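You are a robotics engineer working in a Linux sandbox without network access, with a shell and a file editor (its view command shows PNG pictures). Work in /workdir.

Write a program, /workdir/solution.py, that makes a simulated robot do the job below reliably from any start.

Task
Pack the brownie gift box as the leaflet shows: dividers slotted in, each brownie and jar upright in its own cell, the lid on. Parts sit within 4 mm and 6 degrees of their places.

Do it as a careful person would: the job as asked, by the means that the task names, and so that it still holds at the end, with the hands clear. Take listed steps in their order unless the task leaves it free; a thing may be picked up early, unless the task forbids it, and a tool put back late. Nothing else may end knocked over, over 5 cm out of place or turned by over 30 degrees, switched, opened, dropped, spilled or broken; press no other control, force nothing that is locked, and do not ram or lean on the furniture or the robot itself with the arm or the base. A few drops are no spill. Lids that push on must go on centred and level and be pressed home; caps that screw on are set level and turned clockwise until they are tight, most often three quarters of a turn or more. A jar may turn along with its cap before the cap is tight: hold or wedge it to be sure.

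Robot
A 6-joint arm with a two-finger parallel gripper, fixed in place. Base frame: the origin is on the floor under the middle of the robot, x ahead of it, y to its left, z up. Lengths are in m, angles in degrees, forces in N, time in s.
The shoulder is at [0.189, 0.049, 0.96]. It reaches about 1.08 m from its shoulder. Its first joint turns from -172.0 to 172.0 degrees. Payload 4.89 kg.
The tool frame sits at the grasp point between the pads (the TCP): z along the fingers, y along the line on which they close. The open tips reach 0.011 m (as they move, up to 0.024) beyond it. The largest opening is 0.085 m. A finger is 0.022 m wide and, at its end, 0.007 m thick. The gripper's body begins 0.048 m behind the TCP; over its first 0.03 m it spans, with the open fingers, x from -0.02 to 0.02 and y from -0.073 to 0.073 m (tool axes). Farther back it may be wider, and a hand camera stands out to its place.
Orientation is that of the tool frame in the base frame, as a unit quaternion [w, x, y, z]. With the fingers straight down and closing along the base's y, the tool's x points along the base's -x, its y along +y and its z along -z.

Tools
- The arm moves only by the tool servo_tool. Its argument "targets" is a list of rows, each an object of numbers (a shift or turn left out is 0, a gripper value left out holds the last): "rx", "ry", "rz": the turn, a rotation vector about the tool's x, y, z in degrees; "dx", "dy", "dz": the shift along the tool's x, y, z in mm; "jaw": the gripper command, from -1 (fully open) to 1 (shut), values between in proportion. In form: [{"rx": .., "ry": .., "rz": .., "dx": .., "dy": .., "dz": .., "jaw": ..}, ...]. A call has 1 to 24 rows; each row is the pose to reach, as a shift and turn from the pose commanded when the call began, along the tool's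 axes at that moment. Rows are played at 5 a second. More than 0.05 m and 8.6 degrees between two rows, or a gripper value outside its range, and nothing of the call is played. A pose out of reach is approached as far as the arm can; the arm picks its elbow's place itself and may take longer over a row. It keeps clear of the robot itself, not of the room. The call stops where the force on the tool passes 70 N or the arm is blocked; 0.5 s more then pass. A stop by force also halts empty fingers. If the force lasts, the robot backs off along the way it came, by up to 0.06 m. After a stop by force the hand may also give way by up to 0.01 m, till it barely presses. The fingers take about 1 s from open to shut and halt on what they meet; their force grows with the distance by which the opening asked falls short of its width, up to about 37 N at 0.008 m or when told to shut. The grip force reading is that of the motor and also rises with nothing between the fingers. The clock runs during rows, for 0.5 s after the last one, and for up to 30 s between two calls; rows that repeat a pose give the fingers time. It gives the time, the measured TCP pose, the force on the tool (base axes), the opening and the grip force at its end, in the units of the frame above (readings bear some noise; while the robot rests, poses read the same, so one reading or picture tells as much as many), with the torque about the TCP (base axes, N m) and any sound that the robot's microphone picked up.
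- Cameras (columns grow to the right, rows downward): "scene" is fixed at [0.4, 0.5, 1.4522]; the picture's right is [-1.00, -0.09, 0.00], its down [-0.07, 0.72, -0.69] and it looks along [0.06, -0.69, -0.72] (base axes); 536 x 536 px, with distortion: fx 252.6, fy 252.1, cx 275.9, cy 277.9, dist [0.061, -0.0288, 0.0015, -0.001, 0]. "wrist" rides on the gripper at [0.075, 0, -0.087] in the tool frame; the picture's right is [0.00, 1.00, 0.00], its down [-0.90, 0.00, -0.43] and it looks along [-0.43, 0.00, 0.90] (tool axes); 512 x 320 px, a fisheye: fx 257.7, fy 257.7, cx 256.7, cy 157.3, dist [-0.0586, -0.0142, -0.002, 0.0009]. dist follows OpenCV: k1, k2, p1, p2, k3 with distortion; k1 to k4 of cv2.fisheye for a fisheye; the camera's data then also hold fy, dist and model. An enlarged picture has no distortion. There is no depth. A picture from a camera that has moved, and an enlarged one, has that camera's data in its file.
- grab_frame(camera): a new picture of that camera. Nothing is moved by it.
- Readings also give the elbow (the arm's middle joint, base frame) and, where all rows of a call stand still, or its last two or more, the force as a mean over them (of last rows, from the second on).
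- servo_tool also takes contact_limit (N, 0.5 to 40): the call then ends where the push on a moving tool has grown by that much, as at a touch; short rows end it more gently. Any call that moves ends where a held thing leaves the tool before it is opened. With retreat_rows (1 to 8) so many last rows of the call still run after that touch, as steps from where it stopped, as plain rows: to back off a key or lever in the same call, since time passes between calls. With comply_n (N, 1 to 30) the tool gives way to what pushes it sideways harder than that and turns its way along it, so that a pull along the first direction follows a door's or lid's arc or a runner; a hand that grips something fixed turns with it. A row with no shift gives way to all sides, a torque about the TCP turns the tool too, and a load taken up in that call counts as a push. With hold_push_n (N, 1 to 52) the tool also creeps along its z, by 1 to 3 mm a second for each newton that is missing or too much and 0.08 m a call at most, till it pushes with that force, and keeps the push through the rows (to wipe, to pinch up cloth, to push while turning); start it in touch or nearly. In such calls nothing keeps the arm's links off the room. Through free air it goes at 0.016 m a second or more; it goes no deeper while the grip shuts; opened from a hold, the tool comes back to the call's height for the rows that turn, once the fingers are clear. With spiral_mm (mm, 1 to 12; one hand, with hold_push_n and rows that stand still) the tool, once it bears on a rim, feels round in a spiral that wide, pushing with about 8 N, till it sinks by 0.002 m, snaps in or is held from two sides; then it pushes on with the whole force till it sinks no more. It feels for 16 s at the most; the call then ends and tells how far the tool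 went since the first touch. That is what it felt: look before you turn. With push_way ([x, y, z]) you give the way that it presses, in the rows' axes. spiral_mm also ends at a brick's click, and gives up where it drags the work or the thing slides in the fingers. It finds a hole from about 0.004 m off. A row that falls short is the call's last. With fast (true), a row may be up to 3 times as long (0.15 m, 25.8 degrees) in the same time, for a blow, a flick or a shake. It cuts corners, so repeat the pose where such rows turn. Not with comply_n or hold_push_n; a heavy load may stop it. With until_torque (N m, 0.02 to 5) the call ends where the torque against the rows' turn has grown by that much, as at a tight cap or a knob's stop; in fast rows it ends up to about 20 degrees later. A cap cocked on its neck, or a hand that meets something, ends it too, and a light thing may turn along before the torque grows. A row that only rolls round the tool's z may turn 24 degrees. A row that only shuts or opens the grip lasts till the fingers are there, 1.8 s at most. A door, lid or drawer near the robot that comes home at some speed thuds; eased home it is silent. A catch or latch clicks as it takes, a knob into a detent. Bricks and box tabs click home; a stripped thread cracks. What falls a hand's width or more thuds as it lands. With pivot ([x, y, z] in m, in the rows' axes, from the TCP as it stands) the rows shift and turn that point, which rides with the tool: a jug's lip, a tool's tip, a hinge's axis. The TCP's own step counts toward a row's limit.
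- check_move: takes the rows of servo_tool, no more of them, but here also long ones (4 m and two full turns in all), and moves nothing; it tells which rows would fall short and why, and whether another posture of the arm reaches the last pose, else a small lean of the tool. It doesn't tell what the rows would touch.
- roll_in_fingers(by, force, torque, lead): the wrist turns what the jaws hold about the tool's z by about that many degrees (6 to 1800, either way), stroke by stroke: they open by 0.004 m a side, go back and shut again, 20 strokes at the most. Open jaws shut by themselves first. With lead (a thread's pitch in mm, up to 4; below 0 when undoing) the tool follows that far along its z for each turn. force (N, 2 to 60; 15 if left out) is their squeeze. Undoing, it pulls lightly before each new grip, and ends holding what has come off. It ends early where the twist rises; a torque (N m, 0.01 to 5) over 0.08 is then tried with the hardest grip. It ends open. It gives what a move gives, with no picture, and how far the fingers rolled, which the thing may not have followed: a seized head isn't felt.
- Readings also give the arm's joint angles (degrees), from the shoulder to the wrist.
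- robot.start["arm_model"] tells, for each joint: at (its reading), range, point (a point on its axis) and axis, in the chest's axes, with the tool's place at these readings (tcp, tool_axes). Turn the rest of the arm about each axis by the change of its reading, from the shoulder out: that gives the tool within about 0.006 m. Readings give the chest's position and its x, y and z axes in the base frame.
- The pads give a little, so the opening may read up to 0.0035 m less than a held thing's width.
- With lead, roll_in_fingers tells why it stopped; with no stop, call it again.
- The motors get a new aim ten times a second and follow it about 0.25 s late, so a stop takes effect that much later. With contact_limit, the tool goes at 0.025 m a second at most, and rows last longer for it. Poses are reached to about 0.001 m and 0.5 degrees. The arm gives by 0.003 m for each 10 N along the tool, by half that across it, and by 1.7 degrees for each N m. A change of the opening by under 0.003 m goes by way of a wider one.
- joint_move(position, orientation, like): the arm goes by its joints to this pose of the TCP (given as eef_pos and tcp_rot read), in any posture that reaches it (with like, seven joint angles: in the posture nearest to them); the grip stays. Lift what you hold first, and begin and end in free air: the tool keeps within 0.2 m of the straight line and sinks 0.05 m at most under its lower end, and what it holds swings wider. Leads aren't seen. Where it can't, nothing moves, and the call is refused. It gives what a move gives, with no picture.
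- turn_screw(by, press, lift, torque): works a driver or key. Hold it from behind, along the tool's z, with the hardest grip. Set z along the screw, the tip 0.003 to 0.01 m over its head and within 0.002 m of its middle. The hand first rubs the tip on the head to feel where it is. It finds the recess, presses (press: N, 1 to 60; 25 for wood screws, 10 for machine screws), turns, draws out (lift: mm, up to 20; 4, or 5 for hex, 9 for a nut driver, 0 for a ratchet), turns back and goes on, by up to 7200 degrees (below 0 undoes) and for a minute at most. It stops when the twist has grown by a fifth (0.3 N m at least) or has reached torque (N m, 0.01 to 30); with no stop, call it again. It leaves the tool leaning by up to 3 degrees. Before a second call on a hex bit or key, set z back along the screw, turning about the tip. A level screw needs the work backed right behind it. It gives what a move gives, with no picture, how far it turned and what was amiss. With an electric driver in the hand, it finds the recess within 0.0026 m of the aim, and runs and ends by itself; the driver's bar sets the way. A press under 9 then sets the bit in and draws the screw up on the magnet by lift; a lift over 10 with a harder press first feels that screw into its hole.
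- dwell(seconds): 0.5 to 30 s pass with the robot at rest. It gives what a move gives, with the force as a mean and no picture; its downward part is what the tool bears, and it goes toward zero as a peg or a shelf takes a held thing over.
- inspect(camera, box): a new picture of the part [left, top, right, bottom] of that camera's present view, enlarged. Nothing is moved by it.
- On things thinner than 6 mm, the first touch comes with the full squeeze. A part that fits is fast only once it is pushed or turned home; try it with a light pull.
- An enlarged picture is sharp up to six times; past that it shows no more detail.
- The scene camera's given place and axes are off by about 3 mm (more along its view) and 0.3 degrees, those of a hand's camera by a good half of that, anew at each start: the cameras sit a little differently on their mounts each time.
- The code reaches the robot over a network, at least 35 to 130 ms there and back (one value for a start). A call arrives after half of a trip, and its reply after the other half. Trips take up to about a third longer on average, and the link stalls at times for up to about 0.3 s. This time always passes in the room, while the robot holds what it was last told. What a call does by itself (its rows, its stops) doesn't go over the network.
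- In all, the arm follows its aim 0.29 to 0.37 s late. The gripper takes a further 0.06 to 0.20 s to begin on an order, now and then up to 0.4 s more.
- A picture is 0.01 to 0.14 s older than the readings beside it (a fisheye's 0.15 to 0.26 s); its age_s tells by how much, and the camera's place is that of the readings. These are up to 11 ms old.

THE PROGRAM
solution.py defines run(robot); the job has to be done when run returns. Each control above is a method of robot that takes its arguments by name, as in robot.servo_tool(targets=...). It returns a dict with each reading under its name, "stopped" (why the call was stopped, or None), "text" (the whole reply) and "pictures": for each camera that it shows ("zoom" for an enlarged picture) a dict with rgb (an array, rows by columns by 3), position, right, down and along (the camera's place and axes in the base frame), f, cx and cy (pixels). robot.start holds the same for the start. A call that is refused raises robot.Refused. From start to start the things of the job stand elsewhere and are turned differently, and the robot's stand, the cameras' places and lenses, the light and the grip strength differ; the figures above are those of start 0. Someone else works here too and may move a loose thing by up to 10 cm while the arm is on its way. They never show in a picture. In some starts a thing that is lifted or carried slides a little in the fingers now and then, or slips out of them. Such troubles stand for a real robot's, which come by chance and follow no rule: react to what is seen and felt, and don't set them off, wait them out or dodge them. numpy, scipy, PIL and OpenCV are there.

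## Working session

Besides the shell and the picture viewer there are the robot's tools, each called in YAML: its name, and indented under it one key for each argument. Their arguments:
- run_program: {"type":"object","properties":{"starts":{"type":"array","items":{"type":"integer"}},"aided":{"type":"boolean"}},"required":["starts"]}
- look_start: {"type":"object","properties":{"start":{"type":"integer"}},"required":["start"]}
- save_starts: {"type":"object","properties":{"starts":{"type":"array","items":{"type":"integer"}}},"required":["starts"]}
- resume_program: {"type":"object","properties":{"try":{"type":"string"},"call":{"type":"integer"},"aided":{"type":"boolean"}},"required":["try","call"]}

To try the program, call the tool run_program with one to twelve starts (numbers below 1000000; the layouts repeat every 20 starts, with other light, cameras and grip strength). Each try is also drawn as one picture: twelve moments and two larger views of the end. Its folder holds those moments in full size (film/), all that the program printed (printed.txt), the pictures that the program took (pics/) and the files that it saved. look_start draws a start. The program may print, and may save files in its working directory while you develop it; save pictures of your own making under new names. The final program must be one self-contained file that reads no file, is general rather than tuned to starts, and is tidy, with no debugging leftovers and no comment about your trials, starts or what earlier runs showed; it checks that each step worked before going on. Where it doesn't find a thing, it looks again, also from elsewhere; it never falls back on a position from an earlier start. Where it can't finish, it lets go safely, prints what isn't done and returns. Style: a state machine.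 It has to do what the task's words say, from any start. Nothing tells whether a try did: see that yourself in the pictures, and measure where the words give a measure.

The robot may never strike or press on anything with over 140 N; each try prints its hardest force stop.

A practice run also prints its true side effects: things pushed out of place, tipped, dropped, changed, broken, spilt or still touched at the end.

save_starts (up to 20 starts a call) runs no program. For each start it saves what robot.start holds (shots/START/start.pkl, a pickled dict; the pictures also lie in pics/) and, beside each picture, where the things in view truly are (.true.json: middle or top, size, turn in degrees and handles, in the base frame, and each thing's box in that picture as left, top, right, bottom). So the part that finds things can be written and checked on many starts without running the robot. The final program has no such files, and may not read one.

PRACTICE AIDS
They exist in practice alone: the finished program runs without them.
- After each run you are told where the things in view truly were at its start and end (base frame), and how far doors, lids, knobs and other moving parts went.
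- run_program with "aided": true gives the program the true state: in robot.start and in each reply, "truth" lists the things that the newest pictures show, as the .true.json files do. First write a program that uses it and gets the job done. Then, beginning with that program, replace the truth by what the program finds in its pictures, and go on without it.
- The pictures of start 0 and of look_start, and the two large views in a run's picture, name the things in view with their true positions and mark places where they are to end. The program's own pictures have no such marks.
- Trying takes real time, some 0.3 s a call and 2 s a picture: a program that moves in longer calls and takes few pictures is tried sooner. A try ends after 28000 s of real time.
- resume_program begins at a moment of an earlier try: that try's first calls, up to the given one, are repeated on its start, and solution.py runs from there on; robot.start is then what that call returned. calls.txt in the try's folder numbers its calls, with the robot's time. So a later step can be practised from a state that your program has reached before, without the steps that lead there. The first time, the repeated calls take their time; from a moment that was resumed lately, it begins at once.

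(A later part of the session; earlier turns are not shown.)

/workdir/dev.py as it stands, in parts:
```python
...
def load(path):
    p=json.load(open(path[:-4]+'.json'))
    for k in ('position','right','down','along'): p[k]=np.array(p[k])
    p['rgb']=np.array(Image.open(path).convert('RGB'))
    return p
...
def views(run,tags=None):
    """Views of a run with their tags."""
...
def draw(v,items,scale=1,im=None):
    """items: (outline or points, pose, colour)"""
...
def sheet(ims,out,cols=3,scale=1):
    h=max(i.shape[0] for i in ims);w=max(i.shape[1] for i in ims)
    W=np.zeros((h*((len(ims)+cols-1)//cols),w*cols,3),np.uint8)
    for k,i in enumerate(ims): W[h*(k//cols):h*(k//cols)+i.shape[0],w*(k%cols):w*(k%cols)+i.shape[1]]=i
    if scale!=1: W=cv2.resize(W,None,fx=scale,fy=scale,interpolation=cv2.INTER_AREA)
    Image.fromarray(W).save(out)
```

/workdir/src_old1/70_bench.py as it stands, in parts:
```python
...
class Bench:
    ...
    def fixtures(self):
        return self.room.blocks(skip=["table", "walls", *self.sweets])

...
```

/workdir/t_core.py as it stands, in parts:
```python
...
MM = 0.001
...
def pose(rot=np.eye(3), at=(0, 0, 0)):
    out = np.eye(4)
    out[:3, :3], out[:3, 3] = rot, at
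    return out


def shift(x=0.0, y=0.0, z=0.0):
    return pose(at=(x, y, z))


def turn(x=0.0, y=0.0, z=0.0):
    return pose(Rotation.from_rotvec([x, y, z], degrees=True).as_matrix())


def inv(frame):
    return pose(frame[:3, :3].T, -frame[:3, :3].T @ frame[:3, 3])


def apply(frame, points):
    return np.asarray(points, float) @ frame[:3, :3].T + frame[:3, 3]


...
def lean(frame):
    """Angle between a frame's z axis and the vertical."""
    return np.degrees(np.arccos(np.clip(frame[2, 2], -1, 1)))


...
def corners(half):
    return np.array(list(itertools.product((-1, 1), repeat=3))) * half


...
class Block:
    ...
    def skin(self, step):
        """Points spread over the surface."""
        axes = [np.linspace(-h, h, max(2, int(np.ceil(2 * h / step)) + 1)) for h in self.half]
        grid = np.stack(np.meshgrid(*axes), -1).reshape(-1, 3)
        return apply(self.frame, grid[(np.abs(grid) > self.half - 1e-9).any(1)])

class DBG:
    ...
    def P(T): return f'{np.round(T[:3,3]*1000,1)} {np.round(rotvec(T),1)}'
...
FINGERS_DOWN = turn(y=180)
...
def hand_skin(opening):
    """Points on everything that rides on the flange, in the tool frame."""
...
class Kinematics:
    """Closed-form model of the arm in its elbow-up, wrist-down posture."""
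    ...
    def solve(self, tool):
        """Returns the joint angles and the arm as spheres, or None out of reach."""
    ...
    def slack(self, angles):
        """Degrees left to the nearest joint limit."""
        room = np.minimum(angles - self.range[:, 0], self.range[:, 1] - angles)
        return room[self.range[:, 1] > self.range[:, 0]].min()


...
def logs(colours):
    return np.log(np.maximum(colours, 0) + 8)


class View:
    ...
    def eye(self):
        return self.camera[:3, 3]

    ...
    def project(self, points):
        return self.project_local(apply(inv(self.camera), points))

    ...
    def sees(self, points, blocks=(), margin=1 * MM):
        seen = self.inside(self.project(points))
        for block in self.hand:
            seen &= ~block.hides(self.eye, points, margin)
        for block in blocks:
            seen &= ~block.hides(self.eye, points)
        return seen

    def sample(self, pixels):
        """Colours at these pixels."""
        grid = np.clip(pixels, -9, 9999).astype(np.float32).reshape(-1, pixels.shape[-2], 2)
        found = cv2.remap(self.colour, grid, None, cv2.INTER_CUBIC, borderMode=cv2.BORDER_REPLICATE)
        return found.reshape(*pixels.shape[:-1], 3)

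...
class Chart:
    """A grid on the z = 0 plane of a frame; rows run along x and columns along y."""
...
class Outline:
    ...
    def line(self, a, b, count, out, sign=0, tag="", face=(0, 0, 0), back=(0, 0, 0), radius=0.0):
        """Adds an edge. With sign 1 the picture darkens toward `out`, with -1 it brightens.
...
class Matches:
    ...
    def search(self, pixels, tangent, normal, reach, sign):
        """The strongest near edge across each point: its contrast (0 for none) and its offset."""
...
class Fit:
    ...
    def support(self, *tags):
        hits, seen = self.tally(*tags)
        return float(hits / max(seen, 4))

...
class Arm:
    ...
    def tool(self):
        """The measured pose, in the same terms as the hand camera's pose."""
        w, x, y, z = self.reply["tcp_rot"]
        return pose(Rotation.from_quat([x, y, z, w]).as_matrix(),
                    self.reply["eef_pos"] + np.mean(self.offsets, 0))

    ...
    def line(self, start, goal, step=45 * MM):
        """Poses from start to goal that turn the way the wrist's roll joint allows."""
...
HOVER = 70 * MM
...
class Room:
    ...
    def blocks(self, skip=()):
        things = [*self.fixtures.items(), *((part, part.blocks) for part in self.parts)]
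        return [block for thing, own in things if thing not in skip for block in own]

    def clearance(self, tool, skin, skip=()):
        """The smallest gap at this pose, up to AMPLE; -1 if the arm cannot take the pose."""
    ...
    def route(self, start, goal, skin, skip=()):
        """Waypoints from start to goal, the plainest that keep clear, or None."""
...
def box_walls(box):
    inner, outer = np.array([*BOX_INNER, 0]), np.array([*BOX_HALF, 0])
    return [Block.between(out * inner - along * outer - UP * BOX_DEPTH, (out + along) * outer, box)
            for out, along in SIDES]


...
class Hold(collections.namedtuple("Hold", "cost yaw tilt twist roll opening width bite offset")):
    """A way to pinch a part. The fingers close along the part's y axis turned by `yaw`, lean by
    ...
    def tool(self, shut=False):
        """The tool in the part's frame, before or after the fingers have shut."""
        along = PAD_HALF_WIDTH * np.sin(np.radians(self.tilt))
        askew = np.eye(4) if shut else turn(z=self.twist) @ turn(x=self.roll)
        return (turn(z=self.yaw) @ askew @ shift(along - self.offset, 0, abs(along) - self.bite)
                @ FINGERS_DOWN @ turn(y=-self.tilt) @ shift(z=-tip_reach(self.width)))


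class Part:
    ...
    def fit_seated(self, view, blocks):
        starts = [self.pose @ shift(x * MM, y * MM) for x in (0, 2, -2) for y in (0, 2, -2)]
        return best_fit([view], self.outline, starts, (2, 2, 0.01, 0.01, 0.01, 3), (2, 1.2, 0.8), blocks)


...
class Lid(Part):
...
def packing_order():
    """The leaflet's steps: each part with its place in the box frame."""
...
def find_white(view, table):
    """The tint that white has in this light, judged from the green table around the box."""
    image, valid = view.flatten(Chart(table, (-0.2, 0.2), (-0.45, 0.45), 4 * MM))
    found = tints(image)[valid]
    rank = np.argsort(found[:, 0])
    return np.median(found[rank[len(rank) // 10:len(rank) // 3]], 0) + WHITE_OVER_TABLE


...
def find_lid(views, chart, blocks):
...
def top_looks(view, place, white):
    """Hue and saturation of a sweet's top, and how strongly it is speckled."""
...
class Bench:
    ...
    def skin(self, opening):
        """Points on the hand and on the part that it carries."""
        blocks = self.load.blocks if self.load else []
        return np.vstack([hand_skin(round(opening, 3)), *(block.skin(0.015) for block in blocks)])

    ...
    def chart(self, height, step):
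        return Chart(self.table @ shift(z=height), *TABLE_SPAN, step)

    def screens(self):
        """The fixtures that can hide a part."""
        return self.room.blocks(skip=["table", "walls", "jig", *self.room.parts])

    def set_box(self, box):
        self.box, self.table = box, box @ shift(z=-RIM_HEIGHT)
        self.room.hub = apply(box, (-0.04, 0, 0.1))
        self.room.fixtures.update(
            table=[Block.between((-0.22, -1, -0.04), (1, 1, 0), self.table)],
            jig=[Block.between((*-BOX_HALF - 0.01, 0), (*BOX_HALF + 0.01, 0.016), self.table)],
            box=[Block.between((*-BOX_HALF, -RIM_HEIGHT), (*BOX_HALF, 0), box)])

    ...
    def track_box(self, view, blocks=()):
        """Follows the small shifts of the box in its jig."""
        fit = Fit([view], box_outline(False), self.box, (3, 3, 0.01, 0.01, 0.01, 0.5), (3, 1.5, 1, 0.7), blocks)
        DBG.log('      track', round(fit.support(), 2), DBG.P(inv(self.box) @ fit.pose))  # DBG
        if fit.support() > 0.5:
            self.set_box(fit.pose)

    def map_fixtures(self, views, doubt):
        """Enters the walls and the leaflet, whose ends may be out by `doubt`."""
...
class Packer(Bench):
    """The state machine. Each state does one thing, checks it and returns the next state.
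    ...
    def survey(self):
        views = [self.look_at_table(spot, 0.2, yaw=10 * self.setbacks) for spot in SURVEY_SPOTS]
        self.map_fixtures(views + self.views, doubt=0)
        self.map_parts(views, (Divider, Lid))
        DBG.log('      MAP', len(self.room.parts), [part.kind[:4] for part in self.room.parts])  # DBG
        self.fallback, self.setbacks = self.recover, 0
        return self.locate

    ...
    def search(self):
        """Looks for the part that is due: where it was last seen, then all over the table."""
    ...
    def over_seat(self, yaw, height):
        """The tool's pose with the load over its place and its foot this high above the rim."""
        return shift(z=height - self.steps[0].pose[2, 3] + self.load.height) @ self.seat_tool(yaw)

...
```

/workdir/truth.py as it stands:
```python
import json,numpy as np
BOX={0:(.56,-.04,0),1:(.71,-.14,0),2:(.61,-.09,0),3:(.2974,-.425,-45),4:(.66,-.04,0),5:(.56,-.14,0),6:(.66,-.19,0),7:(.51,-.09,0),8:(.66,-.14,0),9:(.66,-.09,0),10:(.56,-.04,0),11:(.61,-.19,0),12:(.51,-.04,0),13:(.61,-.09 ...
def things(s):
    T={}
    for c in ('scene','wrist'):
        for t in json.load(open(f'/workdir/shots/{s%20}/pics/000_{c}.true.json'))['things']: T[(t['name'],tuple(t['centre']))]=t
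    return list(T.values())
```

View /workdir/v/a.png

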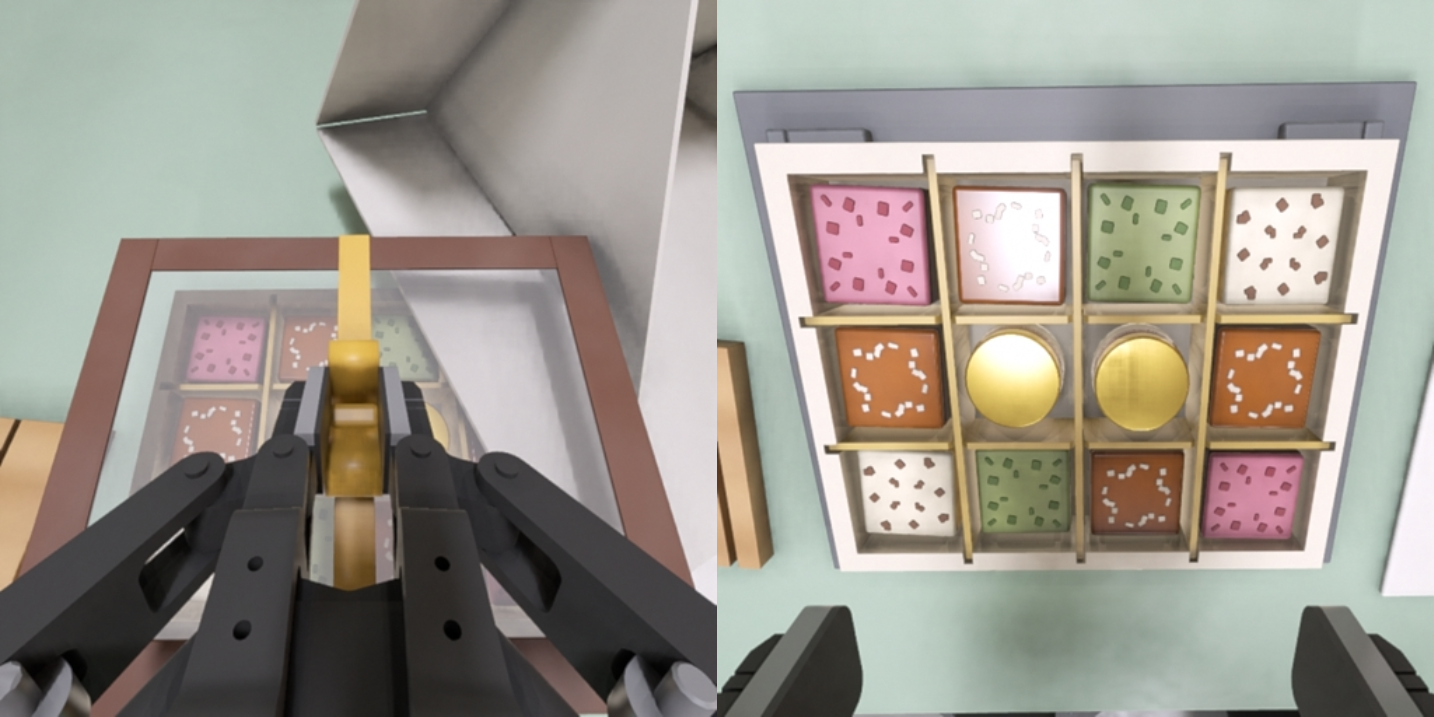

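View /workdir/runs/012_start21/film.png

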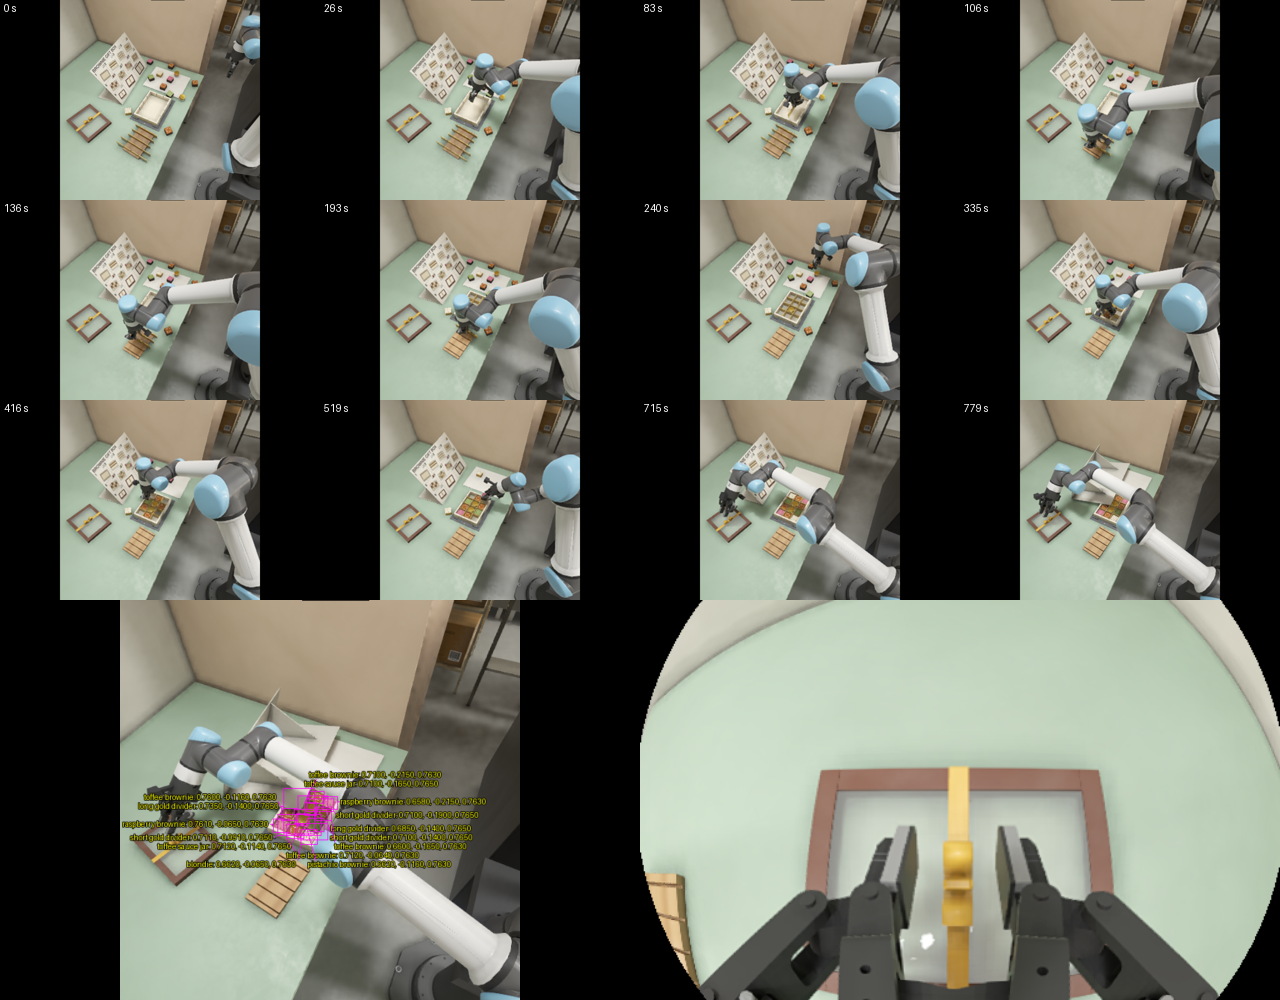

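```bash
cd /workdir; ls runs/012_start21; tail -5 runs/012_start21/printed.txt | cut -c1-600; tail -22 runs/012_start21/calls.txt | cut -c1-150; python - <<'E'
import pickle,numpy as np
s=pickle.load(open('/workdir/shots/21/start.pkl','rb'))
print(s['arm_model']['range'])
E
```

```text
box.pkl
calls.txt
film
film.png
log.txt
pics
printed.txt
solution.py
views.pkl

SETBACK 732.2 grasp lid the fingers did not close on the part None [308. 268.  45.]

SETBACK 761.7 insert lid the part did not go in stopped in row 6: the force on [-11.   1.  99.]
Not done: lid
394 733.9 s servo_tool
395 736.2 s servo_tool
396 738.6 s servo_tool
397 738.6 s inspect
398 744.0 s servo_tool
399 744.0 s inspect
400 746.8 s servo_tool
401 749.0 s servo_tool
402 750.9 s servo_tool
403 752.6 s servo_tool
404 758.1 s servo_tool
405 758.1 s inspect
406 759.9 s servo_tool
407 761.7 s servo_tool
408 763.0 s servo_tool
409 768.8 s servo_tool
410 770.1 s servo_tool
411 772.7 s servo_tool
412 774.4 s servo_tool
413 776.8 s servo_tool
414 778.1 s servo_tool
415 779.4 s servo_tool
[[-170.0, 170.0], [-95.0, 112.0], [0.0, 0.0], [2.0, 164.0], [-66.0, 273.0], [-170.0, 170.0], [-175.0, 175.0]]
```

```bash
cd /workdir; cat > t_d.py <<'E'
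import sys,pickle; from dev import *; from t_core import *
for s,at,rot in ((21,(1.0236,.1127,.8566),None),(38,(.9492,.2915,.8573),None)):
    st=pickle.load(open(f'shots/{s}/start.pkl','rb')); K=Kinematics(st)
    v=[v for v in views(f'runs/012_start{s}',('locate',))][-1]
    T=v.tool.copy(); 
    if s==21:
        print(DBG.P(T)); 
    for tilt in ((0,5,-5) if s==21 else (0,)):
      for d in (-2,0,2):
        U=T@turn(y=tilt); U[:3,3]=at; U[0,3]+=d*MM; r=K.solve(U); print(s,tilt,d,None if r is None else (np.round(r[0],1),round(K.slack(r[0]),1)), round(lean(U@FINGERS_DOWN)))
E
python t_d.py
```

```text
[1023.3  113.6  858.8] [-115.5  -87.7  -47.5]
21 0 -2 (array([-11.7,  79.6,   0. ,  12.6,  95.3,  44.9,  95.2]), np.float64(10.6)) 45
21 0 0 (array([-11.7,  81. ,   0. ,   9.7,  93.8,  44.9,  95.2]), np.float64(7.7)) 45
21 0 2 (array([-11.7,  83. ,   0. ,   5.4,  91.6,  44.9,  95.3]), np.float64(3.4)) 45
21 5 -2 (array([-12.6,  78.5,   0. ,  17.1,  98.2,  39.9,  94.3]), np.float64(15.1)) 50
21 5 0 (array([-12.6,  79.5,   0. ,  15. ,  97.2,  39.9,  94.4]), np.float64(13.0)) 50
21 5 2 (array([-12.6,  80.6,   0. ,  12.7,  96.1,  39.9,  94.4]), np.float64(10.7)) 50
21 -5 -2 (array([-10.7,  83.5,   0. ,   2.5,  89.3,  49.9,  96.1]), np.float64(0.5)) 40
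21 -5 0 None 40
21 -5 2 None 40
38 0 -2 (array([  9.6,  67.7,   0. ,  28.6, 106.3,  88.6,  -7.9]), np.float64(26.6)) 10
38 0 0 (array([  9.5,  68.2,   0. ,  27.5, 105.7,  88.6,  -7.9]), np.float64(25.5)) 10
38 0 2 (array([  9.5,  68.8,   0. ,  26.4, 105.1,  88.6,  -7.9]), np.float64(24.4)) 10
```

```bash
cd /workdir; cat >> dev.py <<'E'
def bench(run):
    """A Packer rebuilt from a run's survey."""
    import t_core as C, re, types
    s=int(re.search(r'start(\d+)',run).group(1))
    import os
    st=pickle.load(open(f'/workdir/shots/{s if os.path.exists(f"/workdir/shots/{s}") else s%20}/start.pkl','rb'))
    b=C.Packer(types.SimpleNamespace(start=st,Refused=KeyError))
    box,corr=pickle.load(open(run+'/box.pkl','rb')); b.set_box(box); b.arm.correction=corr
    b.all=views(run); first=[v for v in b.all if v.tag=='find_box'][-1]
    b.white=C.find_white(first,b.table); b.sv=[v for v in b.all if v.tag=='survey']
    b.map_fixtures(b.sv+[first],0)
    return b
E
cat > t_d.py <<'E'
import sys,pickle; from dev import *; from t_core import *
for s,at,hold in ((21,(1.0236,.1127,.8566),(5.0, 180.0, -50.0, 0.0, 0.0, 0.033, 0.017, -0.004, 0.0)),(38,(.9492,.2915,.8573),(1.0, 0.0, 10.0, 0.0, 0.0, 0.033, 0.017, -0.004, 0.0))):
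    b=bench(f'runs/012_start{s}'); lid,=find_lid(b.sv,b.chart(Lid.height,3*MM),b.screens())
    print('leaflet',DBG.P(inv(b.table)@b.room.fixtures['leaflet'][0].frame),'lid',DBG.P(inv(b.table)@lid.pose))
    h=Hold(*hold); T=shift(z=HOVER)@lid.pose@h.tool()
    if b.arm.kinematics.solve(T) is None: T=shift(z=HOVER)@lid.pose@turn(z=180)@h.tool()
    T[:3,3]=at
    b.load=lid.at(inv(h.tool())); b.hold=h; b.steps=b.steps[-1:]; skin=b.skin(.018)
    print('start',b.room.clearance(T,skin))
    for yaw in (0,180):
        G=b.over_seat(yaw,25*MM); print(' goal',yaw,DBG.P(G),b.room.clearance(G,skin)); r=b.room.route(T,G,skin); print('  route',r and len(r))
        print('  ',[round(b.room.clearance(t,skin)*1000) for t in b.arm.line(T,G,25*MM)])
E
python t_d.py; rm -f log.txt
```

```text
leaflet [ 311.6 -147.7  127.4] [-1.5 30.   5.6] lid [314.4 263.9  17.8] [ 0.1 -0.4 75.6]
start 0.03
 goal 0 [ 700.7 -140.1  857.3] [162.9  -0.7  76. ] 0.024999999864781318
  route 3
   [30, 30, 30, 26, 9, 1, 6, 8, 8, 6, -2, 15, 23, 20, 18, 19, 21, 24, 25]
 goal 180 [ 721.3 -140.3  857.3] [  -0.6 -130.    -0.3] 0.024999999864781207
  route 3
   [30, 30, 30, 30, 30, 30, 30, 20, 10, 2, -2, 0, 0, 2, 4, 7, 11, 17, 22, 25]
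leaflet [344.2 -35.  127.4] [-1.6 30.   6. ] lid [289.6 334.3  17.3] [ 0.9 -0.7 18.2]
start 0.03
 goal 0 [658.4 -40.6 858.6] [  0.6 170.   -0.1] 0.02499999878418726
  route None
   [30, 30, 20, 7, -4, -12, -5, 6, 24, 23, 23, 24, 24, 24, 24, 24, 25, 25, 25, 25]
 goal 180 [663.1 -40.7 858.6] [-179.3    0.7   15.7] 0.024999998784187148
  route None
   [30, 30, 29, 9, -4, -4, 4, 14, 19, 18, 11, -1, -4, 4, 7, 9, 9, 9, 9, 9, 8, 6, 8, 11, 14, 17, 21, 24, 25]
```

```bash
cd /workdir; tail -42 runs/012_start21/log.txt | head -16 | cut -c1-150; cat > t_d.py <<'E'
import sys,pickle; from dev import *; from t_core import *
b=bench('runs/012_start21')
ims=[]
for v in b.sv[2:5]+b.all[-4:-1]:
    ims.append(draw(v,[(bl.skin(0.02),np.eye(4),(255,0,0)) for bl in b.room.fixtures['leaflet']])); print(v.n,v.tag)
sheet(ims,'v/a.png',3,.8)
E
python t_d.py; rm -f log.txt
```

```text
    t730.3 n3 [1023.4  122.6  785.2] err[ 0.   0.1 -0.7] F[0.01, 0.3, -0.16] T[0.0, -0.03, -0.01] w72.6 g0.1 {'contact_limit': 6}   
    t732.2 n3 [1023.4  122.5  785.4] err[ 0.   0.  -0.5] F[-0.16, -0.05, 0.23] T[0.19, 0.15, 0.07] w50.1 g39.2    

SETBACK 732.2 grasp lid the fingers did not close on the part None [308. 268.  45.]
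recover lid
    t733.9 n3 [1023.4  122.6  785.4] err[ 0.   0.1 -0.5] F[-0.12, 0.04, -0.01] T[0.02, 0.02, -0.02] w71.9 g0.0    
    t736.2 n8 [1022.6  122.3  855.1] err[-0.8 -0.2 -1. ] F[-0.13, 0.34, -0.31] T[-0.01, -0.03, 0.0] w71.9 g0.0    
search lid
    t738.6 n8 [985.7 155.5 937.1] err[0.  0.2 0. ] F[-0.36, 0.03, 0.0] T[-0.01, 0.02, -0.02] w84.7 g0.2    
    view 85 search
      remeasure lid 0.87 0.39 [0.8 0.3 1.2] [ 0.   0.1 -0.1] z 0.0026 lean 0.3
locate lid
      plan lid 16.7 (4.5, 180.0, -45.0, 0.0, 0.0, 0.033, 0.017, -0.004, 0.0)
    t744.0 n16 [1023.4  113.3  859.1] err[-0.4 -0.1 -0.5] F[0.1, 0.43, 0.19] T[-0.02, -0.05, -0.06] w33.6 g0.2    
    view 86 locate
      remeasure lid 0.88 0.0 [-0.5 -1.  -1.2] [-0.1  1.5  0.1] z 0.0013 lean 1.4
9 survey
10 survey
11 survey
84 locate
85 search
86 locate
```

View /workdir/v/a.png

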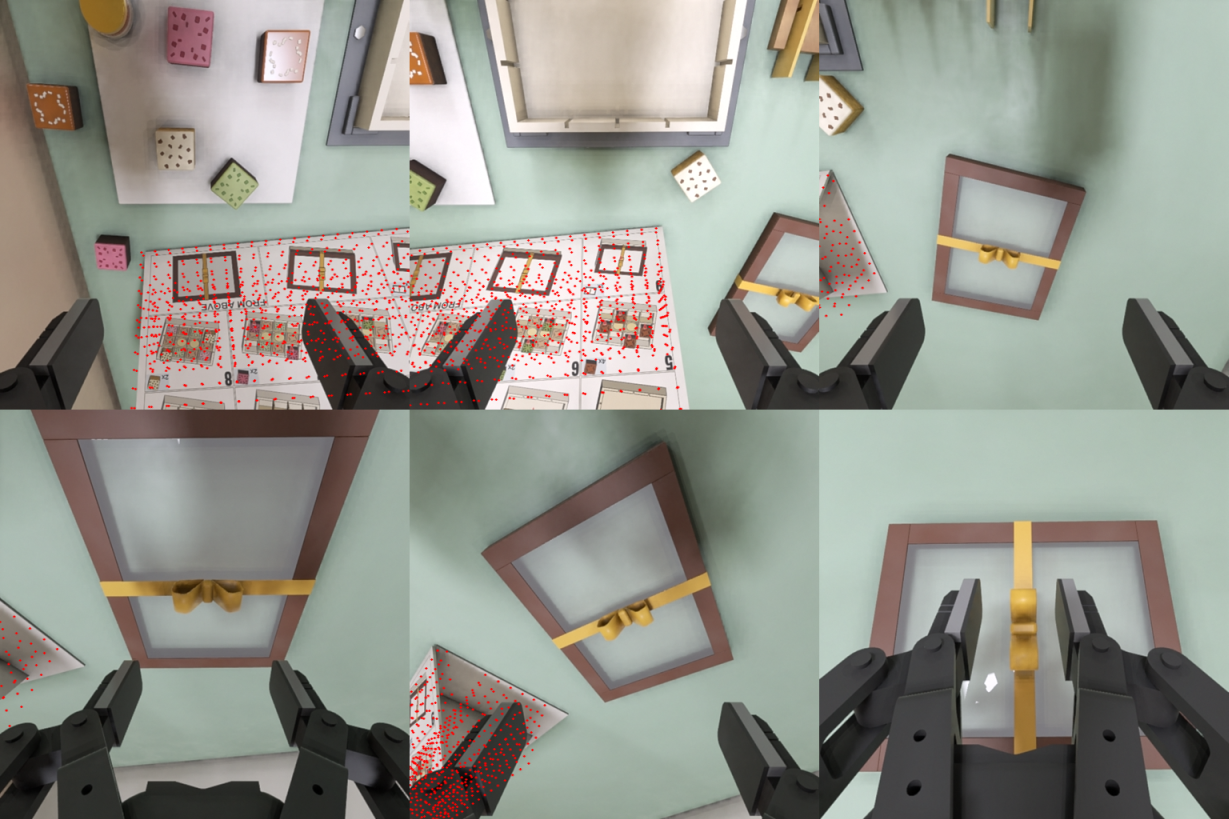

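```bash
cd /workdir; cat > t_d.py <<'E'
import sys,pickle; from dev import *; from t_core import *
from scipy.optimize import least_squares
b=bench('runs/012_start21')
V={v.n:v for v in b.all}
obs={'top':[(11,(887-819,292)),(84,(85,665-409.5)),(85,(568-409.5,715-409.5))],'foot':[(11,(831-819,171)),(85,(435-409.5,645-409.5)),(10,(661-409.5,227))]}
L=b.room.fixtures['leaflet'][0].frame@shift(-.005,0,-.15)
for k,o in obs.items():
    r=least_squares(lambda X:np.concatenate([V[n].project(X)-np.array(u)/.8 for n,u in o]),apply(L,(0,.21,.3 if k=='top' else 0)))
    print(k,apply(inv(L),r.x)*1000,apply(inv(b.table),r.x)*1000,r.fun.round(1))
E
python t_d.py; rm -f log.txt; python - <<'E'
import json
for c in ('scene','wrist'):
    d=json.load(open(f'/workdir/shots/1/pics/000_{c}.true.json')); print({k:v for k,v in d.items() if k!='things'},[t['name'] for t in d['things']])
E
```

```text
top [162.47792852 216.75928639  94.29490391] [397.94956519  78.83118511   0.43194584] [-0.2  0.2 -0.5  0.6  0.6 -1.1]
foot [ -4.26150635 217.68228514  -0.21632017] [207.16063662  60.59559381   1.95197563] [-0.2  0.8  0.3  0.8  0.5 -1.9]
{'time_s': 0.0} ['long gold divider', 'long gold divider', 'short gold divider', 'short gold divider', 'short gold divider', 'toffee sauce jar', 'toffee sauce jar', 'toffee brownie', 'toffee brownie', 'toffee brownie', 'toffee brownie', 'pistachio brownie', 'pistachio brownie', 'raspberry brownie', 'raspberry brownie', 'blondie']
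{'time_s': 0.0} ['long gold divider', 'long gold divider', 'short gold divider', 'short gold divider', 'short gold divider', 'toffee sauce jar', 'toffee sauce jar', 'toffee brownie', 'toffee brownie', 'toffee brownie', 'toffee brownie', 'pistachio brownie', 'pistachio brownie', 'raspberry brownie', 'raspberry brownie', 'blondie']
```

```bash
cd /workdir; cat > t_d.py <<'E'
import sys,pickle; from dev import *; from t_core import *
s,at,hold=(21,(1.0236,.1127,.8566),(5.0, 180.0, -50.0, 0.0, 0.0, 0.033, 0.017, -0.004, 0.0))
b=bench(f'runs/012_start{s}'); lid,=find_lid(b.sv,b.chart(Lid.height,3*MM),b.screens())
V={v.n:v for v in b.all}
b.room.parts=[lid]
r=b.room.route(V[85].tool,V[86].tool,hand_skin(.085)); print(len(r),[round(b.room.clearance(t,hand_skin(.085))*1000) for t in b.arm.line(V[85].tool,V[86].tool,25*MM)])
b.room.parts=[]
h=Hold(*hold)
for fl in (0,180):
    T=shift(z=HOVER)@lid.pose@turn(z=fl)@h.tool(); T[:3,3]=at
    b.load=lid.at(inv(h.tool())); b.hold=h; b.steps=b.steps[-1:]; skin=b.skin(.018)
    print('start',DBG.P(T),b.room.clearance(T,skin),b.arm.kinematics.solve(T) and b.arm.kinematics.solve(T)[0].round())
    G=V[87].tool; r=b.room.route(T,G,skin)
    if r:
        W=[T]+r; print([DBG.P(w) for w in W],[len(b.arm.line(p,q)) for p,q in zip(W,W[1:])],len(b.arm.line(T,G)))
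        print('  ',[round(b.room.clearance(t,skin)*1000) for p,q in zip(W,W[1:]) for t in b.arm.line(p,q,25*MM)])
E
python t_d.py; rm -f log.txt
```

```text
1 [30, 30, 30, 30, 30, 30, 30, 30, 30, 30, 30, 30, 30, 30]
start [1023.6  112.7  856.6] [-111.3  -85.7  -52.5] 0.03 [-13.  79.   0.  16.  98.  40.  94.]
['[1023.6  112.7  856.6] [-111.3  -85.7  -52.5]', '[1023.6  112.7  886.1] [-111.3  -85.7  -52.5]', '[ 699.9 -137.4  886.1] [163.2  -1.7  75.5]', '[ 699.9 -137.4  855.8] [163.2  -1.7  75.5]'] [1, 16, 1] 16
   [30, 30, 30, 30, 30, 30, 30, 30, 10, 8, 16, 19, 17, 12, 7, 30, 30, 30, 30, 30, 30, 30, 30, 30, 30, 27, 22]
start [1023.6  112.7  856.6] [  82.8 -107.8   38.4] -1.0 None
```

```bash
cd /workdir; cat > t_c.py <<'E'
import sys,pickle; from dev import *; from t_core import *
import truth
KIND={'toffee sauce jar':'jar','toffee brownie':'toffee','pistachio brownie':'pistachio','raspberry brownie':'raspberry','blondie':'blondie'}
data=[]
for run in sys.argv[1:]:
    b=bench(run); s=int(run.split('start')[1])
    for t in truth.things(s):
        if t['name'] not in KIND: continue
        k=KIND[t['name']]; P=shift(*t['centre'])@shift(z=.017 if k=='jar' else .015)@turn(z=t.get('turn',t.get('turn_deg',0)) if not isinstance(t.get('turn'),list) else t['turn'][-1])
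        for v in b.sv:
            if v.sees(apply(P,corners([.02,.02,0])),b.screens()).all():
                g=Chart(P,(-.026,.0261),(-.026,.0261),MM).points
                data.append((run,k,'sv',v.sample(v.project(g)),b.white,top_looks(v,P,b.white)))
    order=packing_order()[5:17]
    log=open(run+'/log.txt').read().split('\n'); n=0; cur=None; idx={}
    seen=-1; last=None
    for l in log:
        if l.startswith('release') and l.split()[1] not in('long','short','lid'): seen+=1
        if l.strip().startswith('view') and l.split()[2]=='check' and seen>=0: idx[int(l.split()[1])]=seen
    for v in b.all:
        if v.n in idx and idx[v.n] in (1,4,7,9,11):
            for j,p in enumerate(order):
                P=b.box@p.pose; g=Chart(P,(-.026,.0261),(-.026,.0261),MM).points
                if v.sees(apply(P,corners([.015,.015,0]))).all():
                    data.append((run,p.kind if j<=idx[v.n] else 'empty','box',v.sample(v.project(g)),b.white,top_looks(v,P,b.white)))
pickle.dump(data,open('v/looks.pkl','wb'))
for k in ('jar','toffee','pistachio','raspberry','blondie','empty'):
  for w in ('sv','box'):
    L=np.array([d[5] for d in data if d[1]==k and d[2]==w])
    if len(L): print(k,w,len(L),'hue',np.percentile(L[:,0],[0,5,50,95,100]).round(),'sat',np.percentile(L[:,1],[0,5,50,95,100]).round(2),'spk',np.percentile(L[:,2],[0,5,50,95,100]).round(3))
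ims=[]
for k in ('jar','toffee','pistachio','raspberry','blondie','empty'):
    D=sorted([d for d in data if d[1]==k],key=lambda d:d[5][1]); ims+=[np.clip(D[i][3],0,255).astype(np.uint8) for i in list(range(6))+list(np.linspace(6,len(D)-1,8).astype(int))]
sheet(ims,'v/a.png',14,1.7)
E
python -c "
import truth; print(truth.things(1)[8])"; python t_c.py runs/011_start13 runs/012_start2[14] runs/012_start38; rm -f log.txt
```

```text
{'name': 'toffee brownie', 'centre': [0.536, -0.473, 0.755], 'size': [0.041, 0.041, 0.03], 'yaw': 115.0, 'tilt': 0, 'foot_top_z': [0.74, 0.77], 'box': [166, 105, 200, 140]}
jar sv 12 hue [-177. -127.  -79.  -75.  -74.] sat [0.05 0.27 0.77 1.02 1.06] spk [0.011 0.012 0.022 0.03  0.031]
jar box 70 hue [-121. -107.  -81.  -75.  -60.] sat [0.08 0.13 0.7  0.97 1.  ] spk [0.016 0.021 0.029 0.046 0.064]
toffee sv 22 hue [-78. -57. -50. -41. -40.] sat [0.03 0.04 0.66 0.8  0.81] spk [0.013 0.017 0.082 0.089 0.09 ]
toffee box 113 hue [-163.  -73.  -52.   21.  159.] sat [0.01 0.02 0.62 0.86 0.96] spk [0.011 0.013 0.079 0.095 0.099]
pistachio sv 14 hue [-105. -105. -100.  -99.  -98.] sat [0.31 0.31 0.43 0.49 0.51] spk [0.033 0.033 0.042 0.047 0.047]
pistachio box 46 hue [-104. -104. -101.  -97.  -95.] sat [0.07 0.32 0.39 0.48 0.5 ] spk [0.011 0.039 0.043 0.05  0.054]
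raspberry sv 10 hue [10. 10. 15. 17. 17.] sat [0.33 0.36 0.42 0.46 0.46] spk [0.062 0.062 0.074 0.082 0.083]
raspberry box 32 hue [10. 10. 16. 18. 18.] sat [0.2  0.24 0.37 0.49 0.51] spk [0.014 0.044 0.075 0.083 0.085]
blondie sv 6 hue [-119. -118.  -94.  -65.  -62.] sat [0.07 0.08 0.08 0.18 0.19] spk [0.054 0.057 0.086 0.105 0.11 ]
blondie box 20 hue [-110.  -97.  -89.  -55.  -55.] sat [0.06 0.06 0.09 0.11 0.12] spk [0.04  0.046 0.084 0.099 0.1  ]
empty box 139 hue [-82. -81. -75. -55. -53.] sat [0.08 0.09 0.12 0.18 0.28] spk [0.002 0.002 0.009 0.039 0.043]
```

View /workdir/v/a.png

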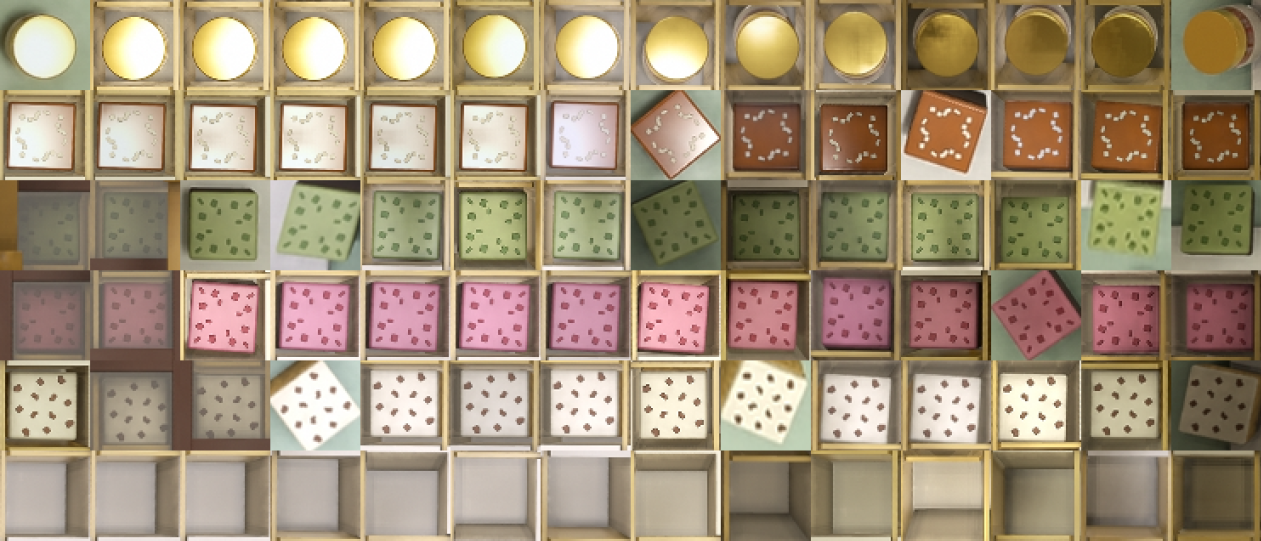

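```bash
cd /workdir; cat > t_c2.py <<'E'
import sys,pickle; from dev import *; from t_core import *
D=pickle.load(open('v/looks.pkl','rb'))
def feats(d):
    c=logs(d[3][11:42,11:42]); g=c[...,1]; m=cv2.medianBlur(np.clip(g*40,0,255).astype(np.uint8),11)/40.
    r=g-m
    return (r<-.25).mean(),(r>.25).mean(),np.exp(np.median(g))-8
for k in ('jar','toffee','pistachio','raspberry','blondie','empty'):
    for lo in (0,1):
        L=np.array([feats(d) for d in D if d[1]==k and (d[5][1]<.25)==lo])
        if len(L): print(k,'pale' if lo else 'vivid',len(L),*[np.percentile(L[:,i],[0,10,50,90,100]).round(2) for i in range(3)])
res={}
for run in sys.argv[1:]:
    b=bench(run); order=packing_order()
    log=open(run+'/log.txt').read().split('\n'); idx={}; seen=-1
    for l in log:
        if l.startswith('release') and l.split()[1] not in('long','short','lid'): seen+=1
        if l.startswith('release lid'): break
        if l.strip().startswith('view') and l.split()[2]=='check' and seen>=0: idx[int(l.split()[1])]=seen
    for v in b.all:
        if v.n in idx and idx[v.n] in (1,5,10):
            b.track_box(v); blocks=box_walls(b.box)+[p.at(b.box@p.pose).blocks[0] for p in order[:5]]
            for j,p in enumerate(order[5:17]):
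                st=p.at(b.box@p.pose); f=st.fit_seated(v,blocks)
                res.setdefault((p.round,j<=idx[v.n]),[]).append((f.support('top','seam'),f.support('top'),f.support('side')))
for k,L in res.items(): print('round,full',k,len(L),*[np.percentile(np.array(L)[:,i],[0,10,50,90,100]).round(2) for i in range(3)])
E
python t_c2.py runs/011_start13 runs/012_start2[14] runs/012_start38; rm -f log.txt
```

```text
jar vivid 71 [0.   0.   0.01 0.03 0.06] [0.   0.   0.   0.02 0.03] [ 72.66  83.99 150.67 209.3  227.6 ]
jar pale 11 [0.   0.02 0.03 0.03 0.03] [0. 0. 0. 0. 0.] [123.57 225.56 248.32 254.31 254.38]
toffee vivid 107 [0.   0.   0.   0.   0.03] [0.1  0.14 0.17 0.19 0.21] [ 44.1   62.03  85.02 123.77 153.08]
toffee pale 28 [0.   0.   0.   0.01 0.03] [0.   0.   0.   0.05 0.11] [ 99.1  154.24 223.65 244.7  254.55]
pistachio vivid 58 [0.06 0.08 0.1  0.13 0.14] [0. 0. 0. 0. 0.] [ 87.27 104.   142.56 175.55 192.03]
pistachio pale 2 [0. 0. 0. 0. 0.] [0. 0. 0. 0. 0.] [110.74 111.77 115.88 119.98 121.01]
raspberry vivid 39 [0.13 0.15 0.17 0.18 0.18] [0.   0.   0.   0.   0.01] [ 73.59  88.95 124.51 160.18 176.82]
raspberry pale 3 [0.   0.   0.   0.14 0.17] [0. 0. 0. 0. 0.] [110.99 114.15 126.81 172.61 184.05]
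blondie pale 26 [0.07 0.11 0.14 0.15 0.17] [0. 0. 0. 0. 0.] [ 87.86 162.55 228.02 248.66 254.61]
empty vivid 3 [0.   0.02 0.08 0.1  0.11] [0. 0. 0. 0. 0.] [78.89 80.05 84.71 85.   85.07]
empty pale 136 [0.   0.   0.   0.03 0.08] [0.   0.   0.   0.01 0.01] [ 55.43 105.14 147.34 184.15 214.06]
round,full (True, True) 30 [0.65 0.72 0.85 0.93 0.95] [0.53 0.73 0.86 0.91 0.94] [0.   0.   0.46 0.7  0.81]
round,full (False, False) 90 [0.16 0.24 0.39 0.56 0.81] [0.   0.05 0.35 0.56 0.81] [0.   0.   0.2  0.5  0.85]
round,full (False, True) 60 [0.54 0.65 0.85 0.97 1.  ] [0.4  0.59 0.88 0.99 1.  ] [0.   0.   0.52 1.   1.  ]
```

```bash
cd /workdir; grep -n "MAP\|shape" runs/012_start38/log.txt | cut -c1-140 | head -30; awk '/^locate jar/{n++} n==2' runs/012_start38/log.txt | grep -v "^    t" | cut -c1-120 | head -70
```

```text
30:      shape 1.02 toffee [0.5   0.045 0.772] 0.79 0.73
31:      shape 1.01 toffee [ 0.5   -0.467  0.773] 0.97 1.0
32:      shape 1.0 jar [ 0.644 -0.22   0.779] 0.6 0.49
33:      shape 1.0 toffee [ 0.832 -0.349  0.775] 0.76 0.76
34:      shape 1.0 pistachio [ 0.754 -0.286  0.776] 0.82 0.51
35:      shape 0.99 toffee [ 0.57  -0.458  0.77 ] 1.0 1.0
36:      shape 0.97 blondie [ 0.89  -0.432  0.77 ] 1.0 0.97
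37:      shape 0.95 blondie [ 0.863 -0.047  0.771] 0.88 0.57
38:      shape 0.95 raspberry [ 0.501 -0.106  0.774] 0.71 0.67
39:      shape 0.95 raspberry [ 0.573 -0.269  0.775] 0.78 0.84
40:      shape 0.88 pistachio [ 0.525 -0.359  0.78 ] 0.95 0.38
41:      shape 0.64 jar [ 0.816 -0.046  0.772] 0.15 0.01
42:      shape 0.57 toffee [ 0.799 -0.325  0.77 ] 0.32 0.12
45:      MAP 17 ['toff', 'toff', 'jar', 'toff', 'pist', 'toff', 'blon', 'blon', 'rasp', 'rasp', 'pist', 'long', 'long', 'shor', 'shor', 'sho
51:      shape 0.61 toffee [0.553 0.249 0.783] 0.54 0.15
83:      shape 0.67 toffee [0.649 0.257 0.768] 0.5 0.25
114:      shape 0.6 None [0.629 0.282 0.772] 0.39 0.0
190:      shape 0.63 None [0.671 0.22  0.776] 0.3 0.0
279:      shape 0.67 jar [ 0.817 -0.045  0.774] 0.39 0.01
280:      shape 0.56 jar [0.607 0.136 0.772] 0.32 0.01
302:      shape 0.55 jar [0.67  0.195 0.775] 0.31 0.0
315:      shape 0.66 jar [ 0.82  -0.045  0.775] 0.36 0.01
316:      shape 0.55 jar [0.61  0.136 0.778] 0.21 0.1
338:      shape 0.56 jar [0.673 0.194 0.773] 0.33 0.0
350:      shape 0.61 jar [0.552 0.213 0.775] 0.45 0.05
351:      shape 0.57 jar [0.577 0.19  0.778] 0.49 0.16
359:      shape 0.99 jar [ 0.487 -0.247  0.774] 0.85 0.68
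360:      shape 0.6 jar [ 0.857 -0.42   0.771] 0.34 0.22
361:      shape 0.55 toffee [ 0.508 -0.14   0.776] 0.43 0.0
494:      shape 0.82 jar [ 0.487 -0.437  0.772] 0.35 0.0
locate jar
search jar
    view 34 search
      remeasure toffee 0.97 1.0 [-0.1 -1.7 -0.3] [ 3.3 -0.1  0.4] z 0.0016 lean 0.3
      remeasure pistachio 1.0 1.0 [-2.4 -0.2 -0.2] [ 0.1 -0.7 -0. ] z 0.0056 lean 0.5
      remeasure blondie 0.99 0.99 [-1.4  1.5  1.1] [ 1.5 -3.1  1.5] z 0.0017 lean 2.3
      remeasure raspberry 0.95 0.94 [-0.3 -0.5 -2.8] [ 0.2 -0.8 -0. ] z 0.0017 lean 0.3
      shape 0.67 jar [ 0.817 -0.045  0.774] 0.39 0.01
      shape 0.56 jar [0.607 0.136 0.772] 0.32 0.01
    view 35 search
      remeasure toffee 0.98 1.0 [-0.   0.7  0.7] [-0.2 -0.1 -0.2] z 0.0039 lean 0.5
      remeasure toffee 0.99 1.0 [ 0.   0.3 -0.2] [0.  0.1 0.1] z -0.0005 lean 1.4
      remeasure raspberry 1.0 0.94 [-0.5  0.   0.7] [ 0.  -0.2  0.2] z 0.0062 lean 0.7
      remeasure pistachio 0.71 1.0 [ 0.  -0.1 -3.3] [-4.5 -0.7  0.2] z 0.0067 lean 12.6
      remeasure pistachio 1.0 1.0 [1.4 0.  0.8] [-0.3  0.2 -0. ] z 0.0064 lean 0.9
    view 36 search
      remeasure toffee 1.0 1.0 [-0.3  1.7  0.2] [-2.7 -1.7 -1. ] z 0.0049 lean 0.4
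      remeasure blondie 0.96 0.97 [ 0.2  0.5 -0.2] [-0.  -0.2 -0.1] z 0.0 lean 2.6
      remeasure pistachio 1.0 0.87 [0.2 1.9 0.8] [-0.7 -0.1  0.2] z 0.0072 lean 1.5
    view 37 search
      remeasure blondie 0.98 0.9 [ 1.7 -3.2 -3.6] [-0.7 -1.4  0.3] z -0.002 lean 1.4
    view 38 search
      remeasure lid 0.96 0.0 [-0.7  1.   2. ] [-0.8  0.6 -0.4] z 0.0008 lean 0.2
    view 39 search
      remeasure toffee 0.55 0.38 [4.6 0.4 8.5] [-4.1  7.6 -1.2] z 0.0206 lean 14.3
      shape 0.55 jar [0.67  0.195 0.775] 0.31 0.0

SETBACK 281.6 search jar the part is nowhere to be seen None [-52. 280. 239.]
recover jar
```

```bash
cd /workdir; cat > t_d.py <<'E'
import sys,pickle; from dev import *; from t_core import *
import truth
b=bench('runs/012_start38')
print([t['centre'] for t in truth.things(38) if 'jar' in t['name']])
V={v.n:v for v in b.all}
ims=[V[n].rgb for n in (8,9,35,41)]
b=bench('runs/012_start24'); V={v.n:v for v in b.all}
import re
L=open('runs/012_start24/log.txt').read().split('\n')
i=[k for k,l in enumerate(L) if 'SETBACK 744' in l][0]
print('\n'.join(l[:110] for l in L[i-22:i+1] if not l.startswith('    t')))
n=int([l for l in L[:i] if 'view' in l][-1].split()[1]); ims+=[V[n-1].rgb,V[n].rgb]
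print([t['centre'] for t in truth.things(24) if 'blond' in t['name']])
sheet(ims,'v/a.png',3,.8)
E
python t_d.py; rm -f log.txt; sed -n '/^locate jar/,$p' runs/012_start38/log.txt | grep -n "view\|shape 0.99" | head -24 | tr '\n' ' '
```

```text
[[0.486, -0.247, 0.757], [0.643, -0.219, 0.763]]
      remeasure lid 0.93 0.0 [0.7 0.7 2. ] [ 0.9  0.4 -0.2] z 0.0012 lean 0.3
    view 86 search
      shape 0.56 None [0.601 0.231 0.761] 0.75 0.54

SETBACK 733.6 search blondie the part is nowhere to be seen None [-53. 280. 242.]
recover blondie
locate blondie
search blondie
    view 87 search
      shape 0.59 jar [0.648 0.16  0.77 ] 0.5 0.43
      shape 0.58 jar [0.658 0.196 0.774] 0.47 0.06
      shape 0.55 blondie [0.799 0.044 0.77 ] 0.63 0.19
locate blondie
      plan blondie 17.1 (0.0, 0.0, 0.0, 0.0, 0.0, 0.055, 0.041, 0.012, 0.0)
    view 88 locate
      remeasure blondie 0.2 0.0 [-0.4  0.2 -2.4] [ -8.3 -14.7   3. ] z -0.0024 lean 7.7
      shape 0.81 blondie [0.82  0.046 0.77 ] 0.9 0.92

SETBACK 744.3 locate blondie the part is not where it was None [140.  85. 110.]
[[0.821, 0.046, 0.755]]
4:    view 30 locate 15:    view 31 align 27:    view 32 check 38:    view 33 check 44:    view 34 search 52:    view 35 search 59:    view 36 search 64:    view 37 search 67:    view 38 search 70:    view 39 search 80:    view 40 search 88:    view 41 search 95:    view 42 search 100:    view 43 search 103:    view 44 search 106:    view 45 search 116:    view 46 search 123:    view 47 search 129:      shape 0.99 jar [ 0.487 -0.247  0.774] 0.85 0.68 135:    view 48 locate 146:    view 49 align 158:    view 50 check 167:    view 51 locate 178:    view 52 align 
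```

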